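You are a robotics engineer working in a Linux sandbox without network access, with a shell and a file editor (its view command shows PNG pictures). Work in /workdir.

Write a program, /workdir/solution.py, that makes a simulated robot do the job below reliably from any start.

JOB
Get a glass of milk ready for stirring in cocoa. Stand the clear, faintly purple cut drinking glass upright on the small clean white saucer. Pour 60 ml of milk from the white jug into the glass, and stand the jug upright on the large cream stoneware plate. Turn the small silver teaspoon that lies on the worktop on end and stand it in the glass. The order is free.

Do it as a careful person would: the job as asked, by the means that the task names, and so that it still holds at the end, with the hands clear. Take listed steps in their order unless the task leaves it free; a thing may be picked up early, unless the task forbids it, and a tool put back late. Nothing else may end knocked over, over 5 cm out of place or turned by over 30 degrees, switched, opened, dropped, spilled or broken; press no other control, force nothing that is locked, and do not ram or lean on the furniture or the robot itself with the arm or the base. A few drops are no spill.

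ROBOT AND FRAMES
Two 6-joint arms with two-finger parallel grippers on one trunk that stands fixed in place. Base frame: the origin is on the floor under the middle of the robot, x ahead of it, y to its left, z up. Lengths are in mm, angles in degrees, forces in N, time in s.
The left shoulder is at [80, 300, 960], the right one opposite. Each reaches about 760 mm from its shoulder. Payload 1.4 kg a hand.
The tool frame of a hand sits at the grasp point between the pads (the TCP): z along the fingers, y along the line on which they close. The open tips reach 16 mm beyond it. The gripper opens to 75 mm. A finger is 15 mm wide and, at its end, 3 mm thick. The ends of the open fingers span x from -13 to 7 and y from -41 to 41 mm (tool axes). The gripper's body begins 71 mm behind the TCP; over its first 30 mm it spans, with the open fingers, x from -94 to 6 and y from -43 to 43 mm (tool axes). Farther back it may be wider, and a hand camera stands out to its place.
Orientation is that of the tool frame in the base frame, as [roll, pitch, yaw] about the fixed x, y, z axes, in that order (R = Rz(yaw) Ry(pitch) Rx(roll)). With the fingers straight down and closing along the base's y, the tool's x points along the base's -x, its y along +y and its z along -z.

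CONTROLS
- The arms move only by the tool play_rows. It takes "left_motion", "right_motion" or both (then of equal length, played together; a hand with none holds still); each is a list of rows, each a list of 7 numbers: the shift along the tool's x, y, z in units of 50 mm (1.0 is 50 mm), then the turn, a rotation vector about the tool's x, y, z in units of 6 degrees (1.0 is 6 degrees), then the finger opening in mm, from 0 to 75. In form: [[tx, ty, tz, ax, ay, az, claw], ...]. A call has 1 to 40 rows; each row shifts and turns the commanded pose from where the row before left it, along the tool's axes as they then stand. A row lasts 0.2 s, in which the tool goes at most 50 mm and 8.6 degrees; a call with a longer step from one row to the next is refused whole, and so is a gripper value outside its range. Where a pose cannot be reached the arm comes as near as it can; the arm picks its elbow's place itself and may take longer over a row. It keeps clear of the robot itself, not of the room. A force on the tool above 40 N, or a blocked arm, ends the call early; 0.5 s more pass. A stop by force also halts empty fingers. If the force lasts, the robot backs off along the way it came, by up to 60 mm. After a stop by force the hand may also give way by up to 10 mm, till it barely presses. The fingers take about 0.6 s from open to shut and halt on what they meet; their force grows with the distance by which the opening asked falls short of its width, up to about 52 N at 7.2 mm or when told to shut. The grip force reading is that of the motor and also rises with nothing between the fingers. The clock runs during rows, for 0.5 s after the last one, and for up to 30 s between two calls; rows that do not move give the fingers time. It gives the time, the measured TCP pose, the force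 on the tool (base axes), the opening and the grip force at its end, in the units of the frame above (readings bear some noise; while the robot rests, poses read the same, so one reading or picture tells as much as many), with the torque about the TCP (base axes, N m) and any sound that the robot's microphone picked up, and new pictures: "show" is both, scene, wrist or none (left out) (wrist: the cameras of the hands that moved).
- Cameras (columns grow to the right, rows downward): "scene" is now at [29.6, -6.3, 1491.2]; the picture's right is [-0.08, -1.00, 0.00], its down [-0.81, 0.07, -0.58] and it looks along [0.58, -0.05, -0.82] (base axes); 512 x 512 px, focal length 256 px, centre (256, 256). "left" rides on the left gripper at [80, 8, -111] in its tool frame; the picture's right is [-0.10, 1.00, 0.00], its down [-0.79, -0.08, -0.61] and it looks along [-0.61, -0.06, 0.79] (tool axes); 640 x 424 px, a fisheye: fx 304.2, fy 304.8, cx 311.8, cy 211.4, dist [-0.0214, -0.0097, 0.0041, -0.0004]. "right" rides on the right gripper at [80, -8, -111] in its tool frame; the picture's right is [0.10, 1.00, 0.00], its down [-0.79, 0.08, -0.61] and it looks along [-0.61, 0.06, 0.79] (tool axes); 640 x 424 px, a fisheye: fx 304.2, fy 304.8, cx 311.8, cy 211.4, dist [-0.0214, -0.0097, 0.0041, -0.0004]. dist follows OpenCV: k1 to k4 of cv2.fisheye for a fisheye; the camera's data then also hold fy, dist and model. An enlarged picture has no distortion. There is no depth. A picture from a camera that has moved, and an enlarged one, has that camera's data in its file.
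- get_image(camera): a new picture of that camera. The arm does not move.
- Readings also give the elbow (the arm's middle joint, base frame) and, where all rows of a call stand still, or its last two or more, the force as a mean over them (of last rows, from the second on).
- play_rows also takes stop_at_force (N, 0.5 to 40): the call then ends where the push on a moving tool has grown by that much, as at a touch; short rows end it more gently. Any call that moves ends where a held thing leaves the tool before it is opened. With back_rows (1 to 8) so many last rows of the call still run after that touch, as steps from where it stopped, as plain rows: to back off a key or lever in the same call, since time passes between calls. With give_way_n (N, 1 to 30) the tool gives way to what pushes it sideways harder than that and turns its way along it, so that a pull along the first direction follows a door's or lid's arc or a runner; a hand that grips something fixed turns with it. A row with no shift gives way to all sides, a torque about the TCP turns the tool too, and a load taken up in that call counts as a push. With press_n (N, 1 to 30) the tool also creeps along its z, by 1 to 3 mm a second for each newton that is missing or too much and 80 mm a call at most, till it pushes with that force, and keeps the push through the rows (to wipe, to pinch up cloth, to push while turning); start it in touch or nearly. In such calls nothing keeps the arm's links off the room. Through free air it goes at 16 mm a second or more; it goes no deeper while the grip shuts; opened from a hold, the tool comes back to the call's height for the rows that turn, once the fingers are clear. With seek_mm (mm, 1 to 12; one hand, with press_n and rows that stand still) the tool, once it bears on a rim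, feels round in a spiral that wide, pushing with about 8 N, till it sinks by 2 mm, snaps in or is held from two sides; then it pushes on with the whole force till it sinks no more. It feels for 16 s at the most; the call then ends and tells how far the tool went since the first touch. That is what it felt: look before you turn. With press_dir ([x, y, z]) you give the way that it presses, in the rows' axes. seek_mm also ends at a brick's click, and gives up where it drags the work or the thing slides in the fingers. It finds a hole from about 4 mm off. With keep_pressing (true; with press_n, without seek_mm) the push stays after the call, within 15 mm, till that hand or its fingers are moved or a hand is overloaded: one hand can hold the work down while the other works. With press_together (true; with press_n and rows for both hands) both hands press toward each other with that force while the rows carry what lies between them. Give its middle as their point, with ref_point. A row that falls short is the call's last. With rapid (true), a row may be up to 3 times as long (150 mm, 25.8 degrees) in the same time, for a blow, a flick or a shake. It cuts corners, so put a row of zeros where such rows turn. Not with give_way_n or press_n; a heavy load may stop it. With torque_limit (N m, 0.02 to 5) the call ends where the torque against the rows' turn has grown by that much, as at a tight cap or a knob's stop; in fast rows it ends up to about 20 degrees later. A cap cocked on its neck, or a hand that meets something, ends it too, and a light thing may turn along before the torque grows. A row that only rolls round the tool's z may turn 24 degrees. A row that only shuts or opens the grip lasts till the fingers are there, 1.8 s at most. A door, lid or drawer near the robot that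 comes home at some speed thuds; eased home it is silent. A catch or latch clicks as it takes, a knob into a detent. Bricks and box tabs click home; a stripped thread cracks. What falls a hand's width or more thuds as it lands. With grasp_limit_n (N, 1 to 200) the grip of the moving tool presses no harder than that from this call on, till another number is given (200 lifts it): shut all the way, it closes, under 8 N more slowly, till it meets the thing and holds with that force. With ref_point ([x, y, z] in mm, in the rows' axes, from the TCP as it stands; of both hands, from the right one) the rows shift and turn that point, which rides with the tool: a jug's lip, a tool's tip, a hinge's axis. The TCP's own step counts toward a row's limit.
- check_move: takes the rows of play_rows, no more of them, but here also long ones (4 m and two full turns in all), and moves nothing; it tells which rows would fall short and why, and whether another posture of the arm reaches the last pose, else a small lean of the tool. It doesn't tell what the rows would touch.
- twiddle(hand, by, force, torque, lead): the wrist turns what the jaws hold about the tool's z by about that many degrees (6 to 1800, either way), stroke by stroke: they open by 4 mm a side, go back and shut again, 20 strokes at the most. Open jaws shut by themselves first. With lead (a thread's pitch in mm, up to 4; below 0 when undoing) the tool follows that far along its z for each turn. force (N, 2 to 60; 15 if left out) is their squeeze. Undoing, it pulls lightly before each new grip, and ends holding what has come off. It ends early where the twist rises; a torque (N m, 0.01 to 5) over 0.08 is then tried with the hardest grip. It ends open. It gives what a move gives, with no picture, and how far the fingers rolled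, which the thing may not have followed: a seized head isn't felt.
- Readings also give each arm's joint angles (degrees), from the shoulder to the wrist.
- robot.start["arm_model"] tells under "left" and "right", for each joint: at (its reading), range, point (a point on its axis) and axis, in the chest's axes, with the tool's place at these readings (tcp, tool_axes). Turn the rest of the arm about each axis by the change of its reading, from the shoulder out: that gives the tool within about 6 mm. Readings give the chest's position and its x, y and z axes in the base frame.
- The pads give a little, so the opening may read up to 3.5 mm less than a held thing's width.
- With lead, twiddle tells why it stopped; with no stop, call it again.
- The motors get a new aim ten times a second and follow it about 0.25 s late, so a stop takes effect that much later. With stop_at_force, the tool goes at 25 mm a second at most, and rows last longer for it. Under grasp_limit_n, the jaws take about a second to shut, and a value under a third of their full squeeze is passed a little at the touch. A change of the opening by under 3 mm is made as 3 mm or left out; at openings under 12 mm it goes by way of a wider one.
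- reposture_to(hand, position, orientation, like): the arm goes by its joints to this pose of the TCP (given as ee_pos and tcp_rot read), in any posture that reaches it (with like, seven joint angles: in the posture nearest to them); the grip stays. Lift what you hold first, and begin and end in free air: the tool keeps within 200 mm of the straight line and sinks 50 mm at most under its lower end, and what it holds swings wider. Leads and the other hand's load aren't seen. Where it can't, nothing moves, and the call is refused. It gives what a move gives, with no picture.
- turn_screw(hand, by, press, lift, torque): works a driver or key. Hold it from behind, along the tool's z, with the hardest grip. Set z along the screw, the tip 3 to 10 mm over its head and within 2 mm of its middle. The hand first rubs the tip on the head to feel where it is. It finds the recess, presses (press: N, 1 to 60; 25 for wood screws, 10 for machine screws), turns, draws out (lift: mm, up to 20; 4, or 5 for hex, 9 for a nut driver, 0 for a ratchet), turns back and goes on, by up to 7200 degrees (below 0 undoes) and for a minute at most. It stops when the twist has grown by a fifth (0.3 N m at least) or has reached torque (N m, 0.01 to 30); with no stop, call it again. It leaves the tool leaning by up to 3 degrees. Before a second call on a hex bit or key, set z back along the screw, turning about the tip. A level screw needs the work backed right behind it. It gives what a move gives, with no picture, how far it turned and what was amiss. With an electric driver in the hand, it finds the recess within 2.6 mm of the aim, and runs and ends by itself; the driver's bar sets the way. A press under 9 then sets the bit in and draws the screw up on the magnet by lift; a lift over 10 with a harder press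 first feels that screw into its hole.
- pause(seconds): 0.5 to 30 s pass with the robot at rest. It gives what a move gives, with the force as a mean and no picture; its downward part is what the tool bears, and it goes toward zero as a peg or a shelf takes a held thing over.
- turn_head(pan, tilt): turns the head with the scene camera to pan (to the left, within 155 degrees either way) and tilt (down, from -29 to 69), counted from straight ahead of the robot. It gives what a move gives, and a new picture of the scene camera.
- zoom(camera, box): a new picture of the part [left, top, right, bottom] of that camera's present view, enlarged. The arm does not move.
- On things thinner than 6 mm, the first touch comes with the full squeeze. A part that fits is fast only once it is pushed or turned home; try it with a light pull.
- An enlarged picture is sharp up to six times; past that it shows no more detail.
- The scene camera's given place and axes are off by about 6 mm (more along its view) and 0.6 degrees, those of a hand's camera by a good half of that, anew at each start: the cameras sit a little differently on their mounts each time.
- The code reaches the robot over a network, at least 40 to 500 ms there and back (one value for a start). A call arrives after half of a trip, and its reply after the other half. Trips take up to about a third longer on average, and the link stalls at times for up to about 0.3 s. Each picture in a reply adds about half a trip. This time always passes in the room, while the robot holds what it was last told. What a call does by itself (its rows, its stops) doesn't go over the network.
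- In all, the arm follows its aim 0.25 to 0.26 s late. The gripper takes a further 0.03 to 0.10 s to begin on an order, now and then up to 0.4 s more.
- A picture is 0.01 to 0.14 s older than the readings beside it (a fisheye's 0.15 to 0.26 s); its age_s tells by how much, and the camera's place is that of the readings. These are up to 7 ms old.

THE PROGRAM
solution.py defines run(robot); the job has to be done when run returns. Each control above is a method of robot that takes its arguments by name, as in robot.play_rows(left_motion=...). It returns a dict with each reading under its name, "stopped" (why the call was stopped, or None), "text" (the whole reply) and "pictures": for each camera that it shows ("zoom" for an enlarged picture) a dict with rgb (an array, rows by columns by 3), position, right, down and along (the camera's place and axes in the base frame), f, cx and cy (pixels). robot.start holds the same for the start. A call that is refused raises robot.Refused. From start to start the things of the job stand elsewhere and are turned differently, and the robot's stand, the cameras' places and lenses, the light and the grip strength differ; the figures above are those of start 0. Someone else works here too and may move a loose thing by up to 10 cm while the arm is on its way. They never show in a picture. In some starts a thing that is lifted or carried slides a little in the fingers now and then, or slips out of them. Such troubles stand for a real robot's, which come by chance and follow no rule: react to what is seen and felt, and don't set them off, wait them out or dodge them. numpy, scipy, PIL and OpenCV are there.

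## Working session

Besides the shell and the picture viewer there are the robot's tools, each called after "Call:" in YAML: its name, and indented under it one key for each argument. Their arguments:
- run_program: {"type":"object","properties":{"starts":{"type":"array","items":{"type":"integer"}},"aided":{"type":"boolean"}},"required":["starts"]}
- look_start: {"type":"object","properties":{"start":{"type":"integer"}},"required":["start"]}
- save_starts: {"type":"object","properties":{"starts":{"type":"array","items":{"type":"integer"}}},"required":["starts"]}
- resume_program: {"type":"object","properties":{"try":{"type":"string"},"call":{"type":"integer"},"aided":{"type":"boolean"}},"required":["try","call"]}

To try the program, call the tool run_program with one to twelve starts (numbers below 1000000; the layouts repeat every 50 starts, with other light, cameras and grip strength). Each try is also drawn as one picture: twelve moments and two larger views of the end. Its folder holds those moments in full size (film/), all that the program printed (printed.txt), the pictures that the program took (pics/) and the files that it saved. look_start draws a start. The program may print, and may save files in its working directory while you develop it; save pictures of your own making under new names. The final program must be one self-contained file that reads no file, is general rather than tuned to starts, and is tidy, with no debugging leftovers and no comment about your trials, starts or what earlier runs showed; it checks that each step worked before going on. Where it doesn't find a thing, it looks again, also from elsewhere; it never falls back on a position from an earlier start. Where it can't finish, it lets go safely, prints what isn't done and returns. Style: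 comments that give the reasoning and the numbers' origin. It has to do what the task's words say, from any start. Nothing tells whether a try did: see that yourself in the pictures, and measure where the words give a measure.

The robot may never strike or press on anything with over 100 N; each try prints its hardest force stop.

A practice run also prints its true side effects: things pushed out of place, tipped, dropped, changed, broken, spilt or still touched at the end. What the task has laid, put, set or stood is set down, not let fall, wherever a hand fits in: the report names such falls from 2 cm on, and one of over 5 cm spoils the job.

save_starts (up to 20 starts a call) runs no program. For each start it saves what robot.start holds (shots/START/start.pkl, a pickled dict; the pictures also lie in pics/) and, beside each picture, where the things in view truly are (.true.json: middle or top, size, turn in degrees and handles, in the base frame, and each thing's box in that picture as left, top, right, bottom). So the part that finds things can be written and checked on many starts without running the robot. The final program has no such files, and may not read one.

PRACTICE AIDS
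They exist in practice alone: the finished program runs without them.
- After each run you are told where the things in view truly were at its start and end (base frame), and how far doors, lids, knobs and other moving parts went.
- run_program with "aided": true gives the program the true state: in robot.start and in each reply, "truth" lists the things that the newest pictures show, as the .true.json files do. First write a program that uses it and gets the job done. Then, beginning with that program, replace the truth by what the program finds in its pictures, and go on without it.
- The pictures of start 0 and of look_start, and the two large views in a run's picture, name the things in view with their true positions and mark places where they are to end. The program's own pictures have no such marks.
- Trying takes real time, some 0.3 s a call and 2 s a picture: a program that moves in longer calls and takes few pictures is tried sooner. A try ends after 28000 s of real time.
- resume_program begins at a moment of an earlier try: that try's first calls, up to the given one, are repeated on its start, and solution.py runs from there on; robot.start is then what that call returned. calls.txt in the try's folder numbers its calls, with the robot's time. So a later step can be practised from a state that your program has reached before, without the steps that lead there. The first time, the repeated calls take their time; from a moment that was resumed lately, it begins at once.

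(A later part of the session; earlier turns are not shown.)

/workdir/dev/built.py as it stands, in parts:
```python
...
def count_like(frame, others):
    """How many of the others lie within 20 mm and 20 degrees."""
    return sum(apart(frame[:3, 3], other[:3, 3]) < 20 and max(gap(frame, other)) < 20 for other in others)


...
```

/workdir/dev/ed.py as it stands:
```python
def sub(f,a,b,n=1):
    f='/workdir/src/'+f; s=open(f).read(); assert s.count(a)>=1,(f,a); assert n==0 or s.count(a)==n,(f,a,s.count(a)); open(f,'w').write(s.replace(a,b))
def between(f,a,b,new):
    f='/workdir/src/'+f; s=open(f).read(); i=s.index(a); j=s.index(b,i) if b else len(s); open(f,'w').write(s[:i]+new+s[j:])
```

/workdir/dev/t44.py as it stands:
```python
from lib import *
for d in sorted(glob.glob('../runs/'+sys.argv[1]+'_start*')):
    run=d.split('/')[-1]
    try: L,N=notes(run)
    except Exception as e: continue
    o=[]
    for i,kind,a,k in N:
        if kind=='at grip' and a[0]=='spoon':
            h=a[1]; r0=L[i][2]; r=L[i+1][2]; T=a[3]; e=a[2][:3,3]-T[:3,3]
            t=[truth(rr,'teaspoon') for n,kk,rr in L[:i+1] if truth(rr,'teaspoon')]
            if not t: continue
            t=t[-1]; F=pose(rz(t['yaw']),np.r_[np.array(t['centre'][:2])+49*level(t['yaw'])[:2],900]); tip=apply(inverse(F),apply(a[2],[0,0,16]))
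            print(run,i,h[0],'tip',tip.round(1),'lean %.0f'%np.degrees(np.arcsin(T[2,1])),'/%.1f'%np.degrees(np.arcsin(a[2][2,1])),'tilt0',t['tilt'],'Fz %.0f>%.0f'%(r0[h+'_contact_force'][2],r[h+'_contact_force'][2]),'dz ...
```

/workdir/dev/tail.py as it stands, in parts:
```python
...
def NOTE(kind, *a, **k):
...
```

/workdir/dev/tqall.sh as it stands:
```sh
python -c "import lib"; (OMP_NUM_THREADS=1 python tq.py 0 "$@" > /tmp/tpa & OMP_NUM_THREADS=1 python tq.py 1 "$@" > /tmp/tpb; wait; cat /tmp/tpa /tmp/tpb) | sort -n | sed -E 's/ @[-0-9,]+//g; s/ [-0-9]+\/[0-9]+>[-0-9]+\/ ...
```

```bash
cd /workdir/dev; python - <<'EOF'
from ed import *
j='h_job.py'
between(j,'        score, frame = max(((score','        if score < (SURELY','''        fits = [(score - 0.06 * count_like(frame, self.refuted), frame) for score, frame in fits
                if frame[0, 3] > self.room.edge]
        score, frame = max(fits, key=lambda fit: fit[0], default=(0.0, np.eye(4)))
        NOTE('find', name, score, frame)
''')
EOF
rm -f /tmp/st_*.pkl; cd ..; bash dev/mk.sh; cd dev; timeout 570 bash tqall.sh 1 100
```

```text
2015 solution.py
0 1 -4/1 jR[4.2] gL[10.6] POUR[1.7 g0.0] sL[9.9] sL[3.2]t0 gR[3.0] OK 11s
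0 100 2/4 jug>581,-198 gL[4.1] POUR[1.3 g1.0] sL[6.0]t32 gL[3.1] OK 1s
2 1 -1/-4 jR[18.2]P gL[4.0] POUR[1.6 g0.0] sL[7.7] sL[1.9]t22 gL[3.1] OK 7s
2 100 1/-3 jug>696,-52 jR[10.7]P gL[4.0] POUR[1.5 g0.0] sL[8.9] sL[4.2]t12 gL[3.0] OK 5s
3 1 -1/2 jR[6.0] gL[2.1] POUR[0.8 g0.0] sL[7.0] sL[1.3]t12 gL[3.7] OK 15s
3 100 -2/-4 jug>465,-6 jL[6.0] gL[2.1] POUR[0.8 g0.0] sL[6.9] sL[1.4]t12 gL[3.7] OK 16s
5 1 0/-6 jL[3.8] gL[3.6] POUR[0.9 g0.0] sL[0.7]t0 gL[3.1] OK 12s
5 100 -5/-0 spoon>358,182 jL[4.7] gL[3.6] POUR[1.0 g0.0] sL[7.0] sL[0.8]t0 gL[3.1] OK 18s
6 1 1/0 jL[11.1] jR[6.0]P gL[3.4] POUR[0.8 g0.0] sL[5.4] sL[1.2]t0 gL[3.1] OK 19s
6 100 -3/0 jug>511,46 jL[11.3] jR[6.0]P gL[3.4] POUR[0.8 g0.0] sL[6.8] sL[1.7]t22 gL[3.0] OK 18s
7 1 -4/5 jR[4.3] gL[3.8] POUR[1.0 g1.1] sL[8.3] sL[3.7]t32 gL[3.1] OK 8s
7 100 -1/0 jug>543,-83 jR[6.0]P gL[3.8] POUR[1.3 g0.0] sL[8.7] sL[3.1]t22 gL[3.1] OK 9s
10 1 -4/2 jR[6.1]P gL[3.8] POUR[1.5 g0.0] sL[9.2] sL[2.6]t12 gL[3.7] OK 8s
10 100 2/-1 saucer>658,-35 jR[6.0]P gL[3.6] POUR[1.5 g0.0] sL[6.9] sL[1.7]t22 gL[4.5] OK 11s
14 1 3/6 jR[5.6] gL[4.8] POUR[1.7 g0.0] sL[0.7]t0 gL[3.1] OK 6s
14 100 3/4 saucer>493,4 jR[4.7] gL[2.4] POUR[0.7 g0.0] sL[6.6] sL[1.3]t0 gL[3.0] OK 14s
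17 1 -2/-4 jR[9.5]P gL[4.1] POUR[1.3 g0.0] sL[8.7] sL[2.1]t0 gL[3.0] OK 9s
17 100 0/-2 saucer>551,67 jR[9.1]P gL[3.9] POUR[1.3 g0.0] sL[6.4] sL[0.9]t0 gL[3.0] OK 12s
18 1 2/-4 jR[8.7]P gL[4.0] POUR[1.1 g0.0] sL[0.7]t0 gL[3.0] OK 5s
18 100 6/1 saucer>523,230 jL[6.4] gL[4.0] POUR[0.8 g1.0] sL[0.6]t0 gL[3.0] OK 9s
19 1 0/1 jR[7.8]P gL[4.0] POUR[1.6 g0.0] sL[10.3] sL[1.9]t22 gL[3.1] OK 6s
19 100 -3/1 saucer>628,157 jR[7.8]P gL[4.0] POUR[1.8 g0.0] sR[24.5] sR[4.2]t32 gL[3.2] OK 6s
24 1 0/3 jR[6.1]P gL[5.2] POUR[1.3 g0.0] sL[10.0] sR[2.6]t32 gR[3.1] OK 8s
24 100 6/-0 glass>496,273 jR[6.0]P gR[5.5] POUR[1.3 g0.0] sL[7.5] sL[0.7]t0 gR[3.0] OK 11s
29 1 3/-4 jL[11.1] jR[6.1]P gL[3.8] POUR[1.3 g0.0] sL[0.5]t0 gL[3.1] OK 6s
29 100 1/1 saucer>543,155 jR[10.1]P gL[3.7] POUR[0.8 g0.0] sL[0.7]t0 gL[3.0] OK 7s
32 1 -3/-3 jR[13.9] jR[8.4]P gL[4.2] POUR[1.3 g0.0] sL[21.1] sL[10.8] sL[3.8]t22 gL[3.0] OK 12s
32 100 -3/-3 glass>690,285 jR[13.9] jR[8.5]P gL[4.0] POUR[1.6 g0.0] sL[19.1] sL[8.6] sL[2.1]t22 gL[3.0] OK 12s
39 1 -4/-1 jL[11.5] jR[6.3]P gL[3.1] POUR[1.3 g0.0] sL[6.2] sL[2.4]t22 gL[3.8] OK 17s
39 100 4/-5 jug>441,-127 jL[10.0] jR[6.0]P gL[3.1] POUR[1.3 g0.0] sL[2.4]t0 gL[3.1] OK 14s
58 1 1/-3 jR[13.9] jR[8.2]P gL[3.5] POUR[1.3 g0.0] sL[7.9] sL[2.1]t22 gL[4.9] OK 10s
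58 100 -2/6 glass>639,362 jR[12.9] jL[5.3] gL[3.4] POUR[1.3 g0.0] sL[9.0] sL[2.1]t32 gR[4.6] OK 11s
```

```bash
cd /workdir; rm -rf /tmp/src_v5; cp -r src /tmp/src_v5
```

```text
(no output)
```

Call:
run_program:
  starts: [1,9,11,13,16,20,25,28,36,37,32,79]
  aided: true

```text
start 1: the program ran to its end; ended at 360 s after 195 calls; force stops 0; side effects: none; picture: runs/026_start1/film.png
truly, at the start (base frame, mm): drinking glass middle [477.0, 328.0, 955.0], turned -142.0 degrees; saucer middle [480.0, 80.0, 910.0], turned -90.0 degrees; milk jug middle [416.0, -87.0, 950.0], turned -121.0 degrees; large stoneware plate middle [430.0, -330.0, 912.0], turned -90.0 degrees; teaspoon middle [332.0, 148.0, 907.0], turned -107.0 degrees; purple glass top [477.0, 328.0, 908.0], turned -142.0 degrees; dish brush middle [380.0, 650.0, 920.0], turned -90.0 degrees; mug middle [625.0, -390.0, 947.0], turned -120.0 degrees; sink plug middle [580.0, 695.0, 914.0], turned -90.0 degrees
truly, at the end (base frame, mm): drinking glass middle [481.0, 78.0, 961.0], turned -141.0 degrees; saucer middle [480.0, 80.0, 910.0], turned -90.0 degrees; milk jug middle [419.0, -351.0, 958.0], turned -105.0 degrees; large stoneware plate middle [430.0, -330.0, 912.0], turned -90.0 degrees; teaspoon middle [483.0, 75.0, 976.0], turned 170.0 degrees; dish brush middle [380.0, 650.0, 920.0], turned -90.0 degrees; sink plug middle [580.0, 695.0, 914.0], turned -90.0 degrees; kitchen scale tare button middle [569.0, -650.0, 919.0], slid to -0.0 (shut 0.0, open 2.0); mug middle [625.0, -390.0, 947.0], turned -120.0 degrees; kitchen scale middle [655.0, -595.0, 909.0], turned -90.0 degrees; block of cheese middle [670.0, -601.0, 933.0], turned -90.0 degrees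; side plate middle [642.0, 410.0, 910.0], turned -90.0 degrees; notepad middle [597.0, -220.0, 904.0], turned -90.0 degrees; sponge middle [702.0, 613.0, 916.0]
truly, parts that move: kitchen scale tare button slides from 0 (shut) to 2 (open) mm: -0 at the start, -0 to -0 on the way, -0 at the end; kettle switch turns from 0 (shut) to 14 (open) degrees: 0 at the start, 0 to 0 on the way, 0 at the end; kettle lid turns from 0 (shut) to 82 (open) degrees: -0 at the start, -0 to -0 on the way, -0 at the end; wall cupboard light button slides from 0 (shut) to 2 (open) mm: -0 at the start, -0 to -0 on the way, -0 at the end
Trouble: the glass is not where it was seen
Trouble: the move was stopped: stopped in row 5 (left hand): the held thing left the tool; the commanded pose is now the measured one
Done; the glass holds 59 ml of milk.

start 9: the program ran to its end; ended at 754 s after 407 calls; force stops 0; side effects: none; picture: runs/026_start9/film.png
truly, at the start (base frame, mm): drinking glass middle [512.0, 305.0, 955.0], turned -31.0 degrees; saucer middle [578.0, 62.0, 910.0], turned -179.0 degrees; milk jug middle [587.0, -79.0, 950.0], turned 87.0 degrees; large stoneware plate middle [530.0, -330.0, 912.0], turned -90.0 degrees; teaspoon middle [447.0, 150.0, 907.0], turned 113.0 degrees; purple glass top [512.0, 305.0, 908.0], turned -31.0 degrees; dish brush middle [480.0, 650.0, 920.0], turned -90.0 degrees; notepad middle [697.0, -220.0, 904.0], turned -90.0 degrees; left crockery cupboard door middle [427.0, 393.0, 506.0], turned to 0.0 degrees (shut 0.0, open 108.0); mug middle [705.0, 232.0, 947.0], turned -115.0 degrees; mug middle [725.0, -390.0, 947.0], turned -120.0 degrees
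truly, at the end (base frame, mm): drinking glass middle [578.0, 61.0, 961.0], turned -1.0 degrees; saucer middle [578.0, 62.0, 910.0], turned -179.0 degrees; milk jug middle [537.0, -336.0, 958.0], turned -141.0 degrees; large stoneware plate middle [530.0, -330.0, 912.0], turned -90.0 degrees; teaspoon middle [579.0, 59.0, 976.0], turned 168.0 degrees; purple glass top [578.0, 61.0, 914.0], turned -1.0 degrees; dish brush middle [480.0, 650.0, 920.0], turned -90.0 degrees; sink plug middle [680.0, 695.0, 914.0], turned -90.0 degrees; kitchen scale tare button middle [669.0, -650.0, 919.0], slid to -0.0 (shut 0.0, open 2.0)
truly, parts that move: left crockery cupboard door turns from 0 (shut) to 108 (open) degrees: 0 at the start, 0 to 0 on the way, 0 at the end; kitchen scale tare button slides from 0 (shut) to 2 (open) mm: -0 at the start, -0 to -0 on the way, -0 at the end; kettle switch turns from 0 (shut) to 14 (open) degrees: 0 at the start, 0 to 0 on the way, 0 at the end; kettle lid turns from 0 (shut) to 82 (open) degrees: -0 at the start, -0 to -0 on the way, -0 at the end; wall cupboard light button slides from 0 (shut) to 2 (open) mm: -0 at the start, -0 to -0 on the way, -0 at the end; right crockery cupboard door turns from 0 (shut) to 108 (open) degrees: 0 at the start, 0 to 0 on the way, 0 at the end
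Trouble: the glass has slid in the fingers
Trouble: the move was stopped: stopped in row 4 (left hand): the held thing left the tool; the commanded pose is now the measured one
Trouble: the move was stopped: stopped in row 5 (left hand): the held thing left the tool; the commanded pose is now the measured one
Trouble: the glass has slid in the fingers
Trouble: the glass has slid in the fingers
Trouble: the jug has slid in the fingers
Trouble: the jug has slid in the fingers
Trouble: the right arm has not followed
Trouble: the right arm has not followed
Trouble: the right arm has not followed
Trouble: the move was stopped: stopped in row 6 (right hand): the arm was blocked; the commanded pose is now the measured one
Trouble: the jug has slid in the fingers
Done; the glass holds 59 ml of milk.

start 11: the program ran to its end; ended at 221 s after 111 calls; force stops 0; side effects: none; picture: runs/026_start11/film.png
truly, at the start (base frame, mm): drinking glass middle [574.0, 106.0, 955.0], turned 16.0 degrees; saucer middle [473.0, -32.0, 910.0], turned 94.0 degrees; milk jug middle [672.0, -161.0, 950.0], turned 164.0 degrees; large stoneware plate middle [530.0, -430.0, 912.0], turned -90.0 degrees; teaspoon middle [435.0, 217.0, 907.0], turned -43.0 degrees; purple glass top [574.0, 106.0, 908.0], turned 16.0 degrees; dish brush middle [480.0, 550.0, 920.0], turned -90.0 degrees; notepad middle [697.0, -320.0, 904.0], turned -90.0 degrees; left crockery cupboard door middle [427.0, 293.0, 506.0], turned to 0.0 degrees (shut 0.0, open 108.0); mug middle [705.0, 132.0, 947.0], turned -115.0 degrees; side plate middle [742.0, 310.0, 910.0], turned -90.0 degrees; right crockery cupboard door middle [427.0, -115.0, 506.0], turned to 0.0 degrees (shut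 0.0, open 108.0)
truly, at the end (base frame, mm): drinking glass middle [449.0, -203.0, 955.0], turned 16.0 degrees; saucer middle [473.0, -32.0, 910.0], turned 94.0 degrees; milk jug middle [576.0, -191.0, 950.0], turned -175.0 degrees; large stoneware plate middle [530.0, -430.0, 912.0], turned -90.0 degrees; teaspoon middle [435.0, 217.0, 907.0], turned -43.0 degrees; purple glass top [449.0, -203.0, 908.0], turned 16.0 degrees; notepad middle [697.0, -320.0, 904.0], turned -90.0 degrees; mug middle [705.0, 132.0, 947.0], turned -115.0 degrees; mug middle [725.0, -490.0, 947.0], turned -120.0 degrees; dish rack middle [920.0, -65.0, 963.0], turned -90.0 degrees
truly, parts that move: left crockery cupboard door turns from 0 (shut) to 108 (open) degrees: 0 at the start, 0 to 0 on the way, 0 at the end; right crockery cupboard door turns from 0 (shut) to 108 (open) degrees: 0 at the start, 0 to 0 on the way, 0 at the end; kettle switch turns from 0 (shut) to 14 (open) degrees: 0 at the start, 0 to 0 on the way, 0 at the end; wall cupboard light button slides from 0 (shut) to 2 (open) mm: -0 at the start, -0 to -0 on the way, -0 at the end; kettle lid turns from 0 (shut) to 82 (open) degrees: -0 at the start, -0 to -0 on the way, -0 at the end
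Trouble: the move was stopped: stopped in row 5 (right hand): the held thing left the tool; the commanded pose is now the measured one
Trouble: the jug has slid in the fingers
Trouble: the left arm has not followed
Trouble: the left arm has not followed
Trouble: the left arm has not followed
Trouble: the left arm has not followed
Trouble: the left arm has not followed
Not done: the glass is not on the saucer; the glass holds 0 ml of milk; the jug is not on the plate; the spoon is not in the glass

start 13: the program ran to its end; ended at 346 s after 192 calls; force stops 0; side effects: none; picture: runs/026_start13/film.png
truly, at the start (base frame, mm): drinking glass middle [572.0, 218.0, 955.0], turned -160.0 degrees; saucer middle [580.0, 80.0, 910.0], turned -90.0 degrees; milk jug middle [528.0, -78.0, 950.0], turned -57.0 degrees; large stoneware plate middle [530.0, -330.0, 912.0], turned -90.0 degrees; teaspoon middle [493.0, 265.0, 907.0], turned 93.0 degrees; purple glass top [572.0, 218.0, 908.0], turned -160.0 degrees; dish brush middle [480.0, 650.0, 920.0], turned -90.0 degrees; notepad middle [697.0, -220.0, 904.0], turned -90.0 degrees; left crockery cupboard door middle [427.0, 393.0, 506.0], turned to 0.0 degrees (shut 0.0, open 108.0); mug middle [705.0, 232.0, 947.0], turned -115.0 degrees; mug middle [725.0, -390.0, 947.0], turned -120.0 degrees
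truly, at the end (base frame, mm): drinking glass middle [580.0, 80.0, 961.0], turned -159.0 degrees; saucer middle [580.0, 80.0, 910.0], turned -90.0 degrees; milk jug middle [525.0, -344.0, 958.0], turned -95.0 degrees; large stoneware plate middle [530.0, -330.0, 912.0], turned -90.0 degrees; teaspoon middle [582.0, 80.0, 976.0], turned 154.0 degrees; dish brush middle [480.0, 650.0, 920.0], turned -90.0 degrees; sink plug middle [680.0, 695.0, 914.0], turned -90.0 degrees; kitchen scale tare button middle [669.0, -650.0, 919.0], slid to -0.0 (shut 0.0, open 2.0)
truly, parts that move: left crockery cupboard door turns from 0 (shut) to 108 (open) degrees: 0 at the start, 0 to 0 on the way, 0 at the end; kitchen scale tare button slides from 0 (shut) to 2 (open) mm: -0 at the start, -0 to -0 on the way, -0 at the end; kettle switch turns from 0 (shut) to 14 (open) degrees: 0 at the start, 0 to 0 on the way, 0 at the end; kettle lid turns from 0 (shut) to 82 (open) degrees: -0 at the start, -0 to -0 on the way, -0 at the end; wall cupboard light button slides from 0 (shut) to 2 (open) mm: -0 at the start, -0 to -0 on the way, -0 at the end
Done; the glass holds 61 ml of milk.

start 16: the program ran to its end; ended at 354 s after 199 calls; force stops 0; side effects: none; picture: runs/026_start16/film.png
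truly, at the start (base frame, mm): drinking glass middle [519.0, 409.0, 955.0], turned -92.0 degrees; saucer middle [549.0, 145.0, 910.0], turned -163.0 degrees; milk jug middle [443.0, -8.0, 950.0], turned -165.0 degrees; large stoneware plate middle [480.0, -230.0, 912.0], turned -90.0 degrees; teaspoon middle [389.0, 258.0, 907.0], turned -144.0 degrees; purple glass top [519.0, 409.0, 908.0], turned -92.0 degrees; dish brush middle [430.0, 750.0, 920.0], turned -90.0 degrees; kitchen scale tare button middle [619.0, -550.0, 919.0], slid to -0.0 (shut 0.0, open 2.0); mug middle [675.0, -290.0, 947.0], turned -120.0 degrees; left crockery cupboard door middle [377.0, 493.0, 506.0], turned to 0.0 degrees (shut 0.0, open 108.0); kitchen scale middle [705.0, -495.0, 909.0], turned -90.0 degrees; notepad middle [647.0, -120.0, 904.0], turned -90.0 degrees; sink plug middle [630.0, 795.0, 914.0], turned -90.0 degrees; block of cheese middle [720.0, -501.0, 933.0], turned -90.0 degrees
truly, at the end (base frame, mm): drinking glass middle [552.0, 146.0, 963.0], turned -94.0 degrees; saucer middle [550.0, 145.0, 910.0], turned -164.0 degrees; milk jug middle [480.0, -258.0, 958.0], turned -99.0 degrees; large stoneware plate middle [480.0, -231.0, 912.0], turned -90.0 degrees; teaspoon middle [551.0, 141.0, 978.0], turned 151.0 degrees; purple glass top [555.0, 146.0, 916.0], turned -94.0 degrees; dish brush middle [430.0, 750.0, 920.0], turned -90.0 degrees; kitchen scale tare button middle [619.0, -550.0, 919.0], slid to -0.0 (shut 0.0, open 2.0); side plate middle [692.0, 510.0, 910.0], turned -90.0 degrees; kitchen scale middle [705.0, -495.0, 909.0], turned -90.0 degrees; block of cheese middle [720.0, -501.0, 933.0], turned -90.0 degrees; mug middle [655.0, 332.0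, 947.0], turned -115.0 degrees; sink plug middle [630.0, 795.0, 914.0], turned -90.0 degrees; mug middle [675.0, -290.0, 947.0], turned -120.0 degrees
truly, parts that move: kitchen scale tare button slides from 0 (shut) to 2 (open) mm: -0 at the start, -0 to -0 on the way, -0 at the end; left crockery cupboard door turns from 0 (shut) to 108 (open) degrees: 0 at the start, 0 to 0 on the way, 0 at the end; kettle switch turns from 0 (shut) to 14 (open) degrees: 0 at the start, 0 to 0 on the way, 0 at the end; kettle lid turns from 0 (shut) to 82 (open) degrees: -0 at the start, -0 to -0 on the way, -0 at the end; wall cupboard light button slides from 0 (shut) to 2 (open) mm: -0 at the start, -0 to -0 on the way, -0 at the end
Trouble: the move was stopped: stopped in row 5 (right hand): the held thing left the tool; the commanded pose is now the measured one
Done; the glass holds 63 ml of milk.

start 20: the program ran to its end; ended at 368 s after 209 calls; force stops 0; side effects: none; picture: runs/026_start20/film.png
truly, at the start (base frame, mm): drinking glass middle [520.0, 255.0, 955.0], turned 155.0 degrees; saucer middle [635.0, -26.0, 910.0], turned 13.0 degrees; milk jug middle [518.0, -205.0, 950.0], turned -171.0 degrees; large stoneware plate middle [530.0, -430.0, 912.0], turned -90.0 degrees; teaspoon middle [477.0, 173.0, 907.0], turned -176.0 degrees; purple glass top [520.0, 255.0, 908.0], turned 155.0 degrees; dish brush middle [480.0, 550.0, 920.0], turned -90.0 degrees; notepad middle [697.0, -320.0, 904.0], turned -90.0 degrees; left crockery cupboard door middle [427.0, 293.0, 506.0], turned to 0.0 degrees (shut 0.0, open 108.0); side plate middle [742.0, 310.0, 910.0], turned -90.0 degrees; mug middle [705.0, 132.0, 947.0],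 turned -115.0 degrees; right crockery cupboard door middle [427.0, -115.0, 506.0], turned to 0.0 degrees (shut 0.0, open 108.0)
truly, at the end (base frame, mm): drinking glass middle [634.0, -23.0, 961.0], turned 155.0 degrees; saucer middle [635.0, -26.0, 910.0], turned 13.0 degrees; milk jug middle [524.0, -441.0, 958.0], turned -116.0 degrees; large stoneware plate middle [530.0, -430.0, 912.0], turned -90.0 degrees; teaspoon middle [639.0, -36.0, 980.0], turned 143.0 degrees; purple glass top [634.0, -23.0, 914.0], turned 155.0 degrees; dish brush middle [480.0, 550.0, 920.0], turned -90.0 degrees; sink plug middle [680.0, 595.0, 914.0], turned -90.0 degrees; mug middle [725.0, -490.0, 947.0], turned -120.0 degrees
truly, parts that move: left crockery cupboard door turns from 0 (shut) to 108 (open) degrees: 0 at the start, 0 to 0 on the way, 0 at the end; right crockery cupboard door turns from 0 (shut) to 108 (open) degrees: 0 at the start, 0 to 0 on the way, 0 at the end; kettle switch turns from 0 (shut) to 14 (open) degrees: 0 at the start, 0 to 0 on the way, 0 at the end; wall cupboard light button slides from 0 (shut) to 2 (open) mm: -0 at the start, -0 to -0 on the way, -0 at the end; kettle lid turns from 0 (shut) to 82 (open) degrees: -0 at the start, -0 to -0 on the way, -0 at the end; kitchen scale tare button slides from 0 (shut) to 2 (open) mm: -0 at the start, -0 to -0 on the way, -0 at the end
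Trouble: the glass is not where it was seen
Done; the glass holds 60 ml of milk.

start 25: the program ran to its end; ended at 351 s after 193 calls; force stops 0; side effects: none; picture: runs/026_start25/film.png
truly, at the start (base frame, mm): drinking glass middle [518.0, 330.0, 955.0], turned 29.0 degrees; saucer middle [577.0, 31.0, 910.0], turned 160.0 degrees; milk jug middle [416.0, -1.0, 950.0], turned -166.0 degrees; large stoneware plate middle [480.0, -280.0, 912.0], turned -90.0 degrees; teaspoon middle [405.0, 314.0, 907.0], turned -123.0 degrees; purple glass top [518.0, 330.0, 908.0], turned 29.0 degrees; dish brush middle [430.0, 700.0, 920.0], turned -90.0 degrees; kitchen scale tare button middle [619.0, -600.0, 919.0], slid to -0.0 (shut 0.0, open 2.0)
truly, at the end (base frame, mm): drinking glass middle [575.0, 31.0, 961.0], turned 28.0 degrees; saucer middle [577.0, 31.0, 910.0], turned 161.0 degrees; milk jug middle [476.0, -299.0, 958.0], turned -91.0 degrees; large stoneware plate middle [480.0, -280.0, 912.0], turned -90.0 degrees; teaspoon middle [577.0, 30.0, 976.0], turned -173.0 degrees; purple glass top [575.0, 31.0, 914.0], turned 28.0 degrees; dish brush middle [430.0, 700.0, 920.0], turned -90.0 degrees; kitchen scale tare button middle [619.0, -600.0, 919.0], slid to -0.0 (shut 0.0, open 2.0); sink plug middle [630.0, 745.0, 914.0], turned -90.0 degrees; mug middle [675.0, -340.0, 947.0], turned -120.0 degrees; side plate middle [692.0, 460.0, 910.0], turned -90.0 degrees; kitchen scale middle [705.0, -545.0, 909.0], turned -90.0 degrees; block of cheese middle [720.0, -551.0, 933.0], turned -90.0 degrees
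truly, parts that move: kitchen scale tare button slides from 0 (shut) to 2 (open) mm: -0 at the start, -0 to -0 on the way, -0 at the end; kettle switch turns from 0 (shut) to 14 (open) degrees: 0 at the start, 0 to 0 on the way, 0 at the end; kettle lid turns from 0 (shut) to 82 (open) degrees: -0 at the start, -0 to -0 on the way, -0 at the end; wall cupboard light button slides from 0 (shut) to 2 (open) mm: -0 at the start, -0 to -0 on the way, -0 at the end; left crockery cupboard door turns from 0 (shut) to 108 (open) degrees: 0 at the start, 0 to 0 on the way, 0 at the end
Done; the glass holds 61 ml of milk.

start 28: the program ran to its end; ended at 449 s after 219 calls; force stops 0; side effects: none; picture: runs/026_start28/film.png
truly, at the start (base frame, mm): drinking glass middle [350.0, 293.0, 955.0], turned -74.0 degrees; saucer middle [469.0, 54.0, 910.0], turned 89.0 degrees; milk jug middle [462.0, -80.0, 950.0], turned 162.0 degrees; large stoneware plate middle [430.0, -330.0, 912.0], turned -90.0 degrees; teaspoon middle [322.0, 89.0, 907.0], turned 70.0 degrees; purple glass top [350.0, 293.0, 908.0], turned -74.0 degrees; mug middle [605.0, 232.0, 947.0], turned -115.0 degrees; dish brush middle [380.0, 650.0, 920.0], turned -90.0 degrees; side plate middle [642.0, 410.0, 910.0], turned -90.0 degrees; kitchen scale tare button middle [569.0, -650.0, 919.0], slid to -0.0 (shut 0.0, open 2.0); mug middle [625.0, -390.0, 947.0], turned -120.0 degrees
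truly, at the end (base frame, mm): drinking glass middle [465.0, 53.0, 961.0], turned -74.0 degrees; saucer middle [467.0, 53.0, 910.0], turned 89.0 degrees; milk jug middle [416.0, -340.0, 958.0], turned -151.0 degrees; large stoneware plate middle [430.0, -330.0, 912.0], turned -90.0 degrees; teaspoon middle [465.0, 50.0, 976.0], turned 133.0 degrees; purple glass top [465.0, 53.0, 914.0], turned -74.0 degrees; dish brush middle [380.0, 650.0, 920.0], turned -90.0 degrees; sink plug middle [580.0, 695.0, 914.0], turned -90.0 degrees; kitchen scale tare button middle [569.0, -650.0, 919.0], slid to -0.0 (shut 0.0, open 2.0); mug middle [625.0, -390.0, 947.0], turned -120.0 degrees; kitchen scale middle [655.0, -595.0, 909.0], turned -90.0 degrees; block of cheese middle [670.0, -601.0, 933.0], turned -90.0 degrees; side plate middle [642.0, 410.0, 910.0], turned -90.0 degrees; notepad middle [597.0, -220.0, 904.0], turned -90.0 degrees; sponge middle [702.0, 613.0, 916.0]
truly, parts that move: kitchen scale tare button slides from 0 (shut) to 2 (open) mm: -0 at the start, -0 to -0 on the way, -0 at the end; kettle switch turns from 0 (shut) to 14 (open) degrees: 0 at the start, 0 to 0 on the way, 0 at the end; kettle lid turns from 0 (shut) to 82 (open) degrees: -0 at the start, -0 to -0 on the way, -0 at the end; wall cupboard light button slides from 0 (shut) to 2 (open) mm: -0 at the start, -0 to -0 on the way, -0 at the end; right crockery cupboard door turns from 0 (shut) to 108 (open) degrees: 0 at the start, 0 to 0 on the way, 0 at the end; left crockery cupboard door turns from 0 (shut) to 108 (open) degrees: 0 at the start, 0 to 0 on the way, 0 at the end
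Trouble: the jug has slid in the fingers
Done; the glass holds 59 ml of milk.

start 36: the program ran to its end; ended at 379 s after 199 calls; force stops 0; side effects: none; picture: runs/026_start36/film.png
truly, at the start (base frame, mm): drinking glass middle [505.0, 337.0, 955.0], turned 59.0 degrees; saucer middle [566.0, -1.0, 910.0], turned 161.0 degrees; milk jug middle [388.0, -102.0, 950.0], turned -153.0 degrees; large stoneware plate middle [480.0, -380.0, 912.0], turned -90.0 degrees; teaspoon middle [414.0, 182.0, 907.0], turned 54.0 degrees; purple glass top [505.0, 337.0, 908.0], turned 59.0 degrees; dish brush middle [430.0, 600.0, 920.0], turned -90.0 degrees
truly, at the end (base frame, mm): drinking glass middle [563.0, -2.0, 961.0], turned 56.0 degrees; saucer middle [565.0, -1.0, 910.0], turned 160.0 degrees; milk jug middle [472.0, -396.0, 958.0], turned -109.0 degrees; large stoneware plate middle [480.0, -380.0, 912.0], turned -90.0 degrees; teaspoon middle [565.0, -2.0, 976.0], turned 154.0 degrees; dish brush middle [430.0, 600.0, 920.0], turned -90.0 degrees; sink plug middle [630.0, 645.0, 914.0], turned -90.0 degrees; mug middle [675.0, -440.0, 947.0], turned -120.0 degrees; kitchen scale tare button middle [619.0, -700.0, 919.0], slid to -0.0 (shut 0.0, open 2.0); notepad middle [647.0, -270.0, 904.0], turned -90.0 degrees
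truly, parts that move: kitchen scale tare button slides from 0 (shut) to 2 (open) mm: -0 at the start, -0 to -0 on the way, -0 at the end; kettle switch turns from 0 (shut) to 14 (open) degrees: 0 at the start, 0 to 0 on the way, 0 at the end; kettle lid turns from 0 (shut) to 82 (open) degrees: -0 at the start, -0 to -0 on the way, -0 at the end; wall cupboard light button slides from 0 (shut) to 2 (open) mm: -0 at the start, -0 to -0 on the way, -0 at the end; left crockery cupboard door turns from 0 (shut) to 108 (open) degrees: 0 at the start, 0 to 0 on the way, 0 at the end
Trouble: the spoon is not in the fingers
Done; the glass holds 60 ml of milk.

start 37: the program ran to its end; ended at 361 s after 205 calls; force stops 0; side effects: none; picture: runs/026_start37/film.png
truly, at the start (base frame, mm): drinking glass middle [571.0, 303.0, 955.0], turned -67.0 degrees; saucer middle [497.0, 148.0, 910.0], turned -27.0 degrees; milk jug middle [577.0, -8.0, 950.0], turned -174.0 degrees; large stoneware plate middle [530.0, -230.0, 912.0], turned -90.0 degrees; teaspoon middle [439.0, 318.0, 907.0], turned -47.0 degrees; purple glass top [571.0, 303.0, 908.0], turned -67.0 degrees; mug middle [705.0, 332.0, 947.0], turned -115.0 degrees; mug middle [725.0, -290.0, 947.0], turned -120.0 degrees; notepad middle [697.0, -120.0, 904.0], turned -90.0 degrees; left crockery cupboard door middle [427.0, 493.0, 506.0], turned to 0.0 degrees (shut 0.0, open 108.0); kitchen scale tare button middle [669.0, -550.0, 919.0], slid to -0.0 (shut 0.0, open 2.0)
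truly, at the end (base frame, mm): drinking glass middle [495.0, 147.0, 961.0], turned -63.0 degrees; saucer middle [496.0, 148.0, 910.0], turned -27.0 degrees; milk jug middle [522.0, -240.0, 958.0], turned -85.0 degrees; large stoneware plate middle [530.0, -230.0, 912.0], turned -90.0 degrees; teaspoon middle [496.0, 143.0, 976.0], turned 156.0 degrees; purple glass top [495.0, 147.0, 914.0], turned -63.0 degrees; dish brush middle [480.0, 750.0, 920.0], turned -90.0 degrees; kitchen scale tare button middle [669.0, -550.0, 919.0], slid to -0.0 (shut 0.0, open 2.0)
truly, parts that move: left crockery cupboard door turns from 0 (shut) to 108 (open) degrees: 0 at the start, 0 to 0 on the way, 0 at the end; kitchen scale tare button slides from 0 (shut) to 2 (open) mm: -0 at the start, -0 to -0 on the way, -0 at the end; kettle switch turns from 0 (shut) to 14 (open) degrees: 0 at the start, 0 to 0 on the way, 0 at the end; kettle lid turns from 0 (shut) to 82 (open) degrees: -0 at the start, -0 to -0 on the way, -0 at the end
Done; the glass holds 58 ml of milk.

start 32: the program ran to its end; ended at 671 s after 301 calls; force stops 0; side effects: none; picture: runs/026_start32/film.png
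truly, at the start (base frame, mm): drinking glass middle [635.0, 366.0, 955.0], turned -77.0 degrees; saucer middle [603.0, 91.0, 910.0], turned -77.0 degrees; milk jug middle [649.0, -105.0, 950.0], turned 62.0 degrees; large stoneware plate middle [630.0, -330.0, 912.0], turned -90.0 degrees; teaspoon middle [548.0, 248.0, 907.0], turned -154.0 degrees; purple glass top [635.0, 366.0, 908.0], turned -77.0 degrees; dish brush middle [580.0, 650.0, 920.0], turned -90.0 degrees; notepad middle [797.0, -220.0, 904.0], turned -90.0 degrees; mug middle [825.0, -390.0, 947.0], turned -120.0 degrees
truly, at the end (base frame, mm): drinking glass middle [600.0, 89.0, 961.0], turned -77.0 degrees; saucer middle [602.0, 90.0, 910.0], turned -77.0 degrees; milk jug middle [623.0, -343.0, 958.0], turned -112.0 degrees; large stoneware plate middle [630.0, -330.0, 912.0], turned -90.0 degrees; teaspoon middle [607.0, 76.0, 981.0], turned 149.0 degrees; purple glass top [600.0, 89.0, 914.0], turned -77.0 degrees; dish brush middle [580.0, 650.0, 920.0], turned -90.0 degrees
truly, parts that move: kitchen scale tare button slides from 0 (shut) to 2 (open) mm: -0 at the start, -0 to -0 on the way, -0 at the end; kettle switch turns from 0 (shut) to 14 (open) degrees: 0 at the start, 0 to 0 on the way, 0 at the end; kettle lid turns from 0 (shut) to 82 (open) degrees: -0 at the start, -0 to -0 on the way, -0 at the end; left crockery cupboard door turns from 0 (shut) to 108 (open) degrees: 0 at the start, 0 to 0 on the way, 0 at the end
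Trouble: the move was stopped: stopped in row 5 (right hand): the held thing left the tool; the commanded pose is now the measured one
Done; the glass holds 58 ml of milk.

start 79: the program ran to its end; ended at 525 s after 286 calls; force stops 0; side effects: none; picture: runs/026_start79/film.png
truly, at the start (base frame, mm): drinking glass middle [540.0, 320.0, 955.0], turned -136.0 degrees; saucer middle [520.0, 116.0, 910.0], turned 104.0 degrees; milk jug middle [567.0, -41.0, 950.0], turned 107.0 degrees; large stoneware plate middle [530.0, -280.0, 912.0], turned -90.0 degrees; teaspoon middle [436.0, 285.0, 907.0], turned 87.0 degrees; purple glass top [540.0, 320.0, 908.0], turned -136.0 degrees; mug middle [705.0, 282.0, 947.0], turned -115.0 degrees; dish brush middle [480.0, 700.0, 920.0], turned -90.0 degrees; notepad middle [697.0, -170.0, 904.0], turned -90.0 degrees; left crockery cupboard door middle [427.0, 443.0, 506.0], turned to 0.0 degrees (shut 0.0, open 108.0); mug middle [725.0, -340.0, 947.0], turned -120.0 degrees
truly, at the end (base frame, mm): drinking glass middle [519.0, 116.0, 961.0], turned -133.0 degrees; saucer middle [520.0, 116.0, 910.0], turned 104.0 degrees; milk jug middle [511.0, -290.0, 958.0], turned -134.0 degrees; large stoneware plate middle [530.0, -280.0, 912.0], turned -90.0 degrees; teaspoon middle [518.0, 113.0, 976.0], turned 136.0 degrees; purple glass top [519.0, 116.0, 914.0], turned -133.0 degrees; dish brush middle [480.0, 700.0, 920.0], turned -90.0 degrees; kitchen scale tare button middle [669.0, -600.0, 919.0], slid to -0.0 (shut 0.0, open 2.0)
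truly, parts that move: left crockery cupboard door turns from 0 (shut) to 108 (open) degrees: 0 at the start, 0 to 0 on the way, 0 at the end; kitchen scale tare button slides from 0 (shut) to 2 (open) mm: -0 at the start, -0 to -0 on the way, -0 at the end; kettle switch turns from 0 (shut) to 14 (open) degrees: 0 at the start, 0 to 0 on the way, 0 at the end; kettle lid turns from 0 (shut) to 82 (open) degrees: -0 at the start, -0 to -0 on the way, -0 at the end; wall cupboard light button slides from 0 (shut) to 2 (open) mm: -0 at the start, -0 to -0 on the way, -0 at the end
Trouble: the jug has slid in the fingers
Trouble: the jug has slid in the fingers
Trouble: the glass has slid in the fingers
Done; the glass holds 60 ml of milk.
```

```bash
cd /workdir; grep -vE "find (plate|saucer|spoon|glass)|leg " runs/026_start11/notes.txt | cut -c1-130 | sed -n 1,48p; echo; grep -n -B14 -A22 "right arm has not" runs/026_start9/notes.txt | grep -vE "find|confirm" | cut -d- -f2- | cut -c1-120 | head -64
```

```text
23 t60 cal (array([-0.2,  0. , -0.1, -0.9,  1.3, -1.7]), array([ 57.1, 297.5, 964. ])) (array([-0.2, -0. ,  0. ,  0.5,  0.3, -0.1]
26 t60 find jug 0.77 [ 687. -166.  900.] err [-4.2  0.5  0. ] 29 
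26 t60 == shift jug right 5.2 [ 454. -210.  900.]
28 t86 confirm jug 0.39 [ 686. -165.  896.] err [-5.   1.8 -3.5] 23 moved [-0.7  1.3] rival 0.39
30 t88 confirm jug 0.41 [ 687. -167.  896.] err [-4.2 -0.2 -4.2] 22 moved [ 0.8 -2. ] rival 0.41
35 t94 at grip jug right [-0.  -0.8 -0.2] 0.3 w 75.0
36 t96 gripped 61.4 87.0
39 t101 STOP stopped in row 5 (right hand): the held thing left the tool; the commanded pose is now the measured one
39 t101 TROUBLE the move was stopped: stopped in row 5 (right hand): the held thing left the tool; the com
39 t101 == recover
46 t108 find jug 0.83 [ 595. -179.  900.] err [-1.6 -0.4  0. ] -1 
46 t108 == shift glass left 3.8 [ 446. -198.  900.]
48 t120 confirm glass 0.53 [574. 108. 897.] err [ 0.4  2.4 -2.8]  moved [2.4 3.4] rival 0.53
50 t122 confirm glass 0.47 [577. 104. 897.] err [ 2.7 -1.7 -3.4]  moved [ 2.3 -4.1] rival 0.47
55 t127 at grip glass left [-1.3  1.1  0.1] 0.0 w 75.0
56 t129 gripped 67.5 91.0
67 t143 at set glass left [ 0.5 -1.9  1.1] 0.9 w 67.5
74 t155 find jug 0.88 [ 593. -179.  900.] err [-3.5 -0.1  0. ] -2 
74 t155 == pour jug right 0.0 [ 448. -320.  925.]
79 t176 TEXT t: 175.9
left_ee_pos: [285.8, -162.5, 950.7]
left_tcp_rot: [176.2, 67.5, 160.7]
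left_contact_force: [-1.5, 4.8, 0.5]
left_torque: [-0.04, 0.02, 0.02]

80 t176 confirm jug 0.68 [ 595. -178.  900.] err [-2.  1.  0.] -2 moved [1.5 1.1] rival 0.68
82 t178 confirm jug 0.53 [ 596. -180.  898.] err [-1.2 -0.6 -1.6] -2 moved [ 1.3 -2. ] rival 0.53
88 t185 at grip jug right [2.1 0.8 1. ] 0.5 w 75.0
89 t187 gripped 62.7 75.0
90 t187 confirm glass 0.43 [ 449. -203.  899.] err [-0.3 -0.3 -1.5]  moved [-1.8  0.4] rival 0.43
95 t197 TROUBLE the jug has slid in the fingers
95 t197 == recover
101 t206 TEXT t: 205.7
left_ee_pos: [285.8, -163.4, 951.3]
left_tcp_rot: [176.5, 67.5, 160.9]
left_contact_force: [-0.7, 1.6, 0.2]
left_torque: [0.01, -0.02, 0.0]
l
102 t206 TEXT t: 206.5
left_ee_pos: [285.9, -163.4, 951.3]
left_tcp_rot: [176.5, 67.5, 160.9]
left_contact_force: [-1.1, 2.1, 0.5]
left_torque: [0.0, 0.02, 0.02]
le
103 t210 off right 12 0.6
104 t211 off right 14 0.9
104 t211 at set jug right [  1.2 -11.9   5. ] 0.9 w 60.5
105 t213 off right 14 0.9
```

```bash
cd /workdir; tail -22 runs/026_start16/notes.txt | cut -c1-140; grep -B8 -A3 "TROUBLE" runs/026_start36/notes.txt | cut -c1-140; cd dev; python t44.py 026 | cut -c1-140
```

```text
173 t310 find glass 0.75 [399.  68. 900.] err [4.  1.2 0. ]  
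173 t310 find jug 0.83 [ 492. -246.  908.] err [ 9.1 -8.2  0. ] -1 
173 t310 find plate 0.71 [ 485. -236.  900.] err [ 4.6 -4.8  0. ]  
173 t310 find saucer 0.97 [561. 149. 900.] err [12.3  3.7  0. ]  
173 t310 find spoon 0.22 [ 601. -130.  900.] err [ 237.8 -207.2   -5. ] 101 TILT 75 
173 t310 == shift glass left 3.0 [561. 149. 906.]
175 t326 confirm glass 0.51 [397.  68. 899.] err [ 1.8  0.6 -0.6]  moved [-2.2 -0.7] rival 0.51
177 t328 confirm glass 0.51 [398.  69. 899.] err [ 3.3  2.2 -0.9]  moved [-0.2  1.7] rival 0.51
183 t334 at grip glass left [-0.  -0.1  0.3] 0.2 w 75.0
184 t335 gripped 67.6 88.0
185 t337 leg 67.6 [ 1.8 -0.7 -0.3]
186 t338 leg 67.6 [ 1.7 -1.6  2.4]
187 t340 leg 67.6 [ 0.1 -0.1  0. ]
188 t341 leg 67.6 [ 1.  -1.4  3.2]
190 t342 confirm saucer 0.64 [561. 146. 899.] err [11.8  1.1 -1.2]  moved [-0.5 -2.6] rival 0.64
192 t345 at set glass left [0.1 0.5 0.6] 0.2 w 67.6
199 t354 find glass 0.69 [561. 147. 906.] err [9.5 1.1 0. ]  
199 t354 find jug 0.82 [ 492. -246.  908.] err [ 9.1 -8.2  0. ] -0 
199 t354 find plate 0.71 [ 485. -236.  900.] err [ 4.6 -4.8  0. ]  
199 t354 find saucer 0.98 [559. 149. 900.] err [9.2 3.8 0. ]  
199 t354 find spoon 0.04 [632. 655. 900.] err [124.2 490.2 -10. ] 138 TILT 67 
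199 t354 end real 2300 cpu 92
135 t246 find jug 0.87 [ 481. -378.  908.] err [ 2.2 -0.9  0. ] -2 
135 t246 find plate 1.03 [ 481. -378.  900.] err [0.7 1.7 0. ]  
135 t246 find saucer 1.06 [566.   0. 900.] err [0. 1. 0.]  
135 t246 find spoon 0.56 [445. 225. 900.] err [2.5 3.1 0. ] -0 
135 t246 == shift spoon left 5.6 [470. 342. 900.]
137 t268 confirm spoon 0.34 [449. 233. 906.] err [-34.9 -32.7   6.1] 2 moved [3.6 8.3] rival 0.34
142 t274 at grip spoon left [0.1 1.7 1.6] 0.5 w 31.9
143 t276 off left 13 1.1
143 t276 TROUBLE the spoon is not in the fingers
143 t276 == recover
144 t277 off left 13 2.1
150 t283 find glass 0.51 [415.  48. 900.] err [-2.1  0.8  0. ]  
026_start1 141 l tip [-99.3   0.2   0.6] lean 0 /-0.8 tilt0 0 Fz 8>8 dz -0.7 w 8.0 F 56.4 r 304
026_start13 130 l tip [-51.8   4.3   2.1] lean -12 /-12.0 tilt0 0 Fz 8>4 dz -2.9 w 4.7 F 53.4 r 429
026_start13 151 l tip [-93.2  -1.4   0.1] lean 0 /0.2 tilt0 13 Fz 5>5 dz -0.3 w 7.6 F 52.7 r 398
026_start16 157 l tip [-100.1   -1.4   -1.6] lean 0 /0.1 tilt0 0 Fz 8>6 dz -0.1 w 8.0 F 58.2 r 370
026_start20 142 l tip [-51.1  -0.3  -0.3] lean 0 /-0.0 tilt0 0 Fz 7>6 dz 0.1 w 5.3 F 52.1 r 433
026_start20 166 l tip [-100.1    0.8   -0.2] lean 0 /-0.0 tilt0 0 Fz 6>6 dz -0.4 w 7.8 F 52.0 r 382
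026_start25 151 l tip [-95.8  -1.1  -1.2] lean 0 /-0.3 tilt0 0 Fz 8>6 dz -0.3 w 7.8 F 51.8 r 374
026_start28 156 l tip [-47.6   0.7  -0.2] lean 0 /-0.6 tilt0 0 Fz 5>6 dz -0.1 w 4.6 F 51.1 r 335
026_start28 180 l tip [-97.1  -0.9   0. ] lean 0 /-0.1 tilt0 18 Fz 9>8 dz -0.6 w 8.0 F 51.1 r 292
026_start32 198 l tip [-46.6  -3.8   3.4] lean -12 /-12.2 tilt0 0 Fz 5>2 dz -2.3 w 5.0 F 60.1 r 484
026_start32 216 l tip [-48.2  -5.4   5.5] lean 24 /24.0 tilt0 18 Fz 7>4 dz -1.2 w 4.7 F 60.2 r 482
026_start32 237 l tip [-54.7  -7.3   5.5] lean 24 /24.0 tilt0 18 Fz 7>3 dz -3.8 w 5.0 F 60.1 r 483
026_start32 258 l tip [-88.1  -0.8   1.4] lean 0 /-0.8 tilt0 18 Fz 2>0 dz -0.2 w 7.2 F 60.0 r 489
026_start36 142 l tip [-106.6    9.7    3.6] lean -12 /-12.5 tilt0 0 Fz 9>8 dz -3.3 w 0.0 F 43.8 r 374
026_start36 157 l tip [-101.5   -3.7   -0.2] lean 0 /0.5 tilt0 0 Fz 4>4 dz -0.1 w 8.1 F 57.1 r 389
026_start37 166 l tip [-87.9  -4.5   2.6] lean 0 /-0.4 tilt0 0 Fz 7>5 dz -0.3 w 7.8 F 52.7 r 349
026_start79 222 l tip [-101.6   -0.8   -0.8] lean 0 /0.3 tilt0 0 Fz 8>6 dz -0.4 w 7.8 F 57.2 r 380
026_start9 347 l tip [-50.3   2.4   2.3] lean 12 /12.2 tilt0 0 Fz 8>5 dz -2.4 w 5.0 F 60.1 r 413
026_start9 368 l tip [-101.4   -3.5   -1. ] lean 0 /0.3 tilt0 13 Fz 7>6 dz -0.2 w 7.8 F 59.6 r 367
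```

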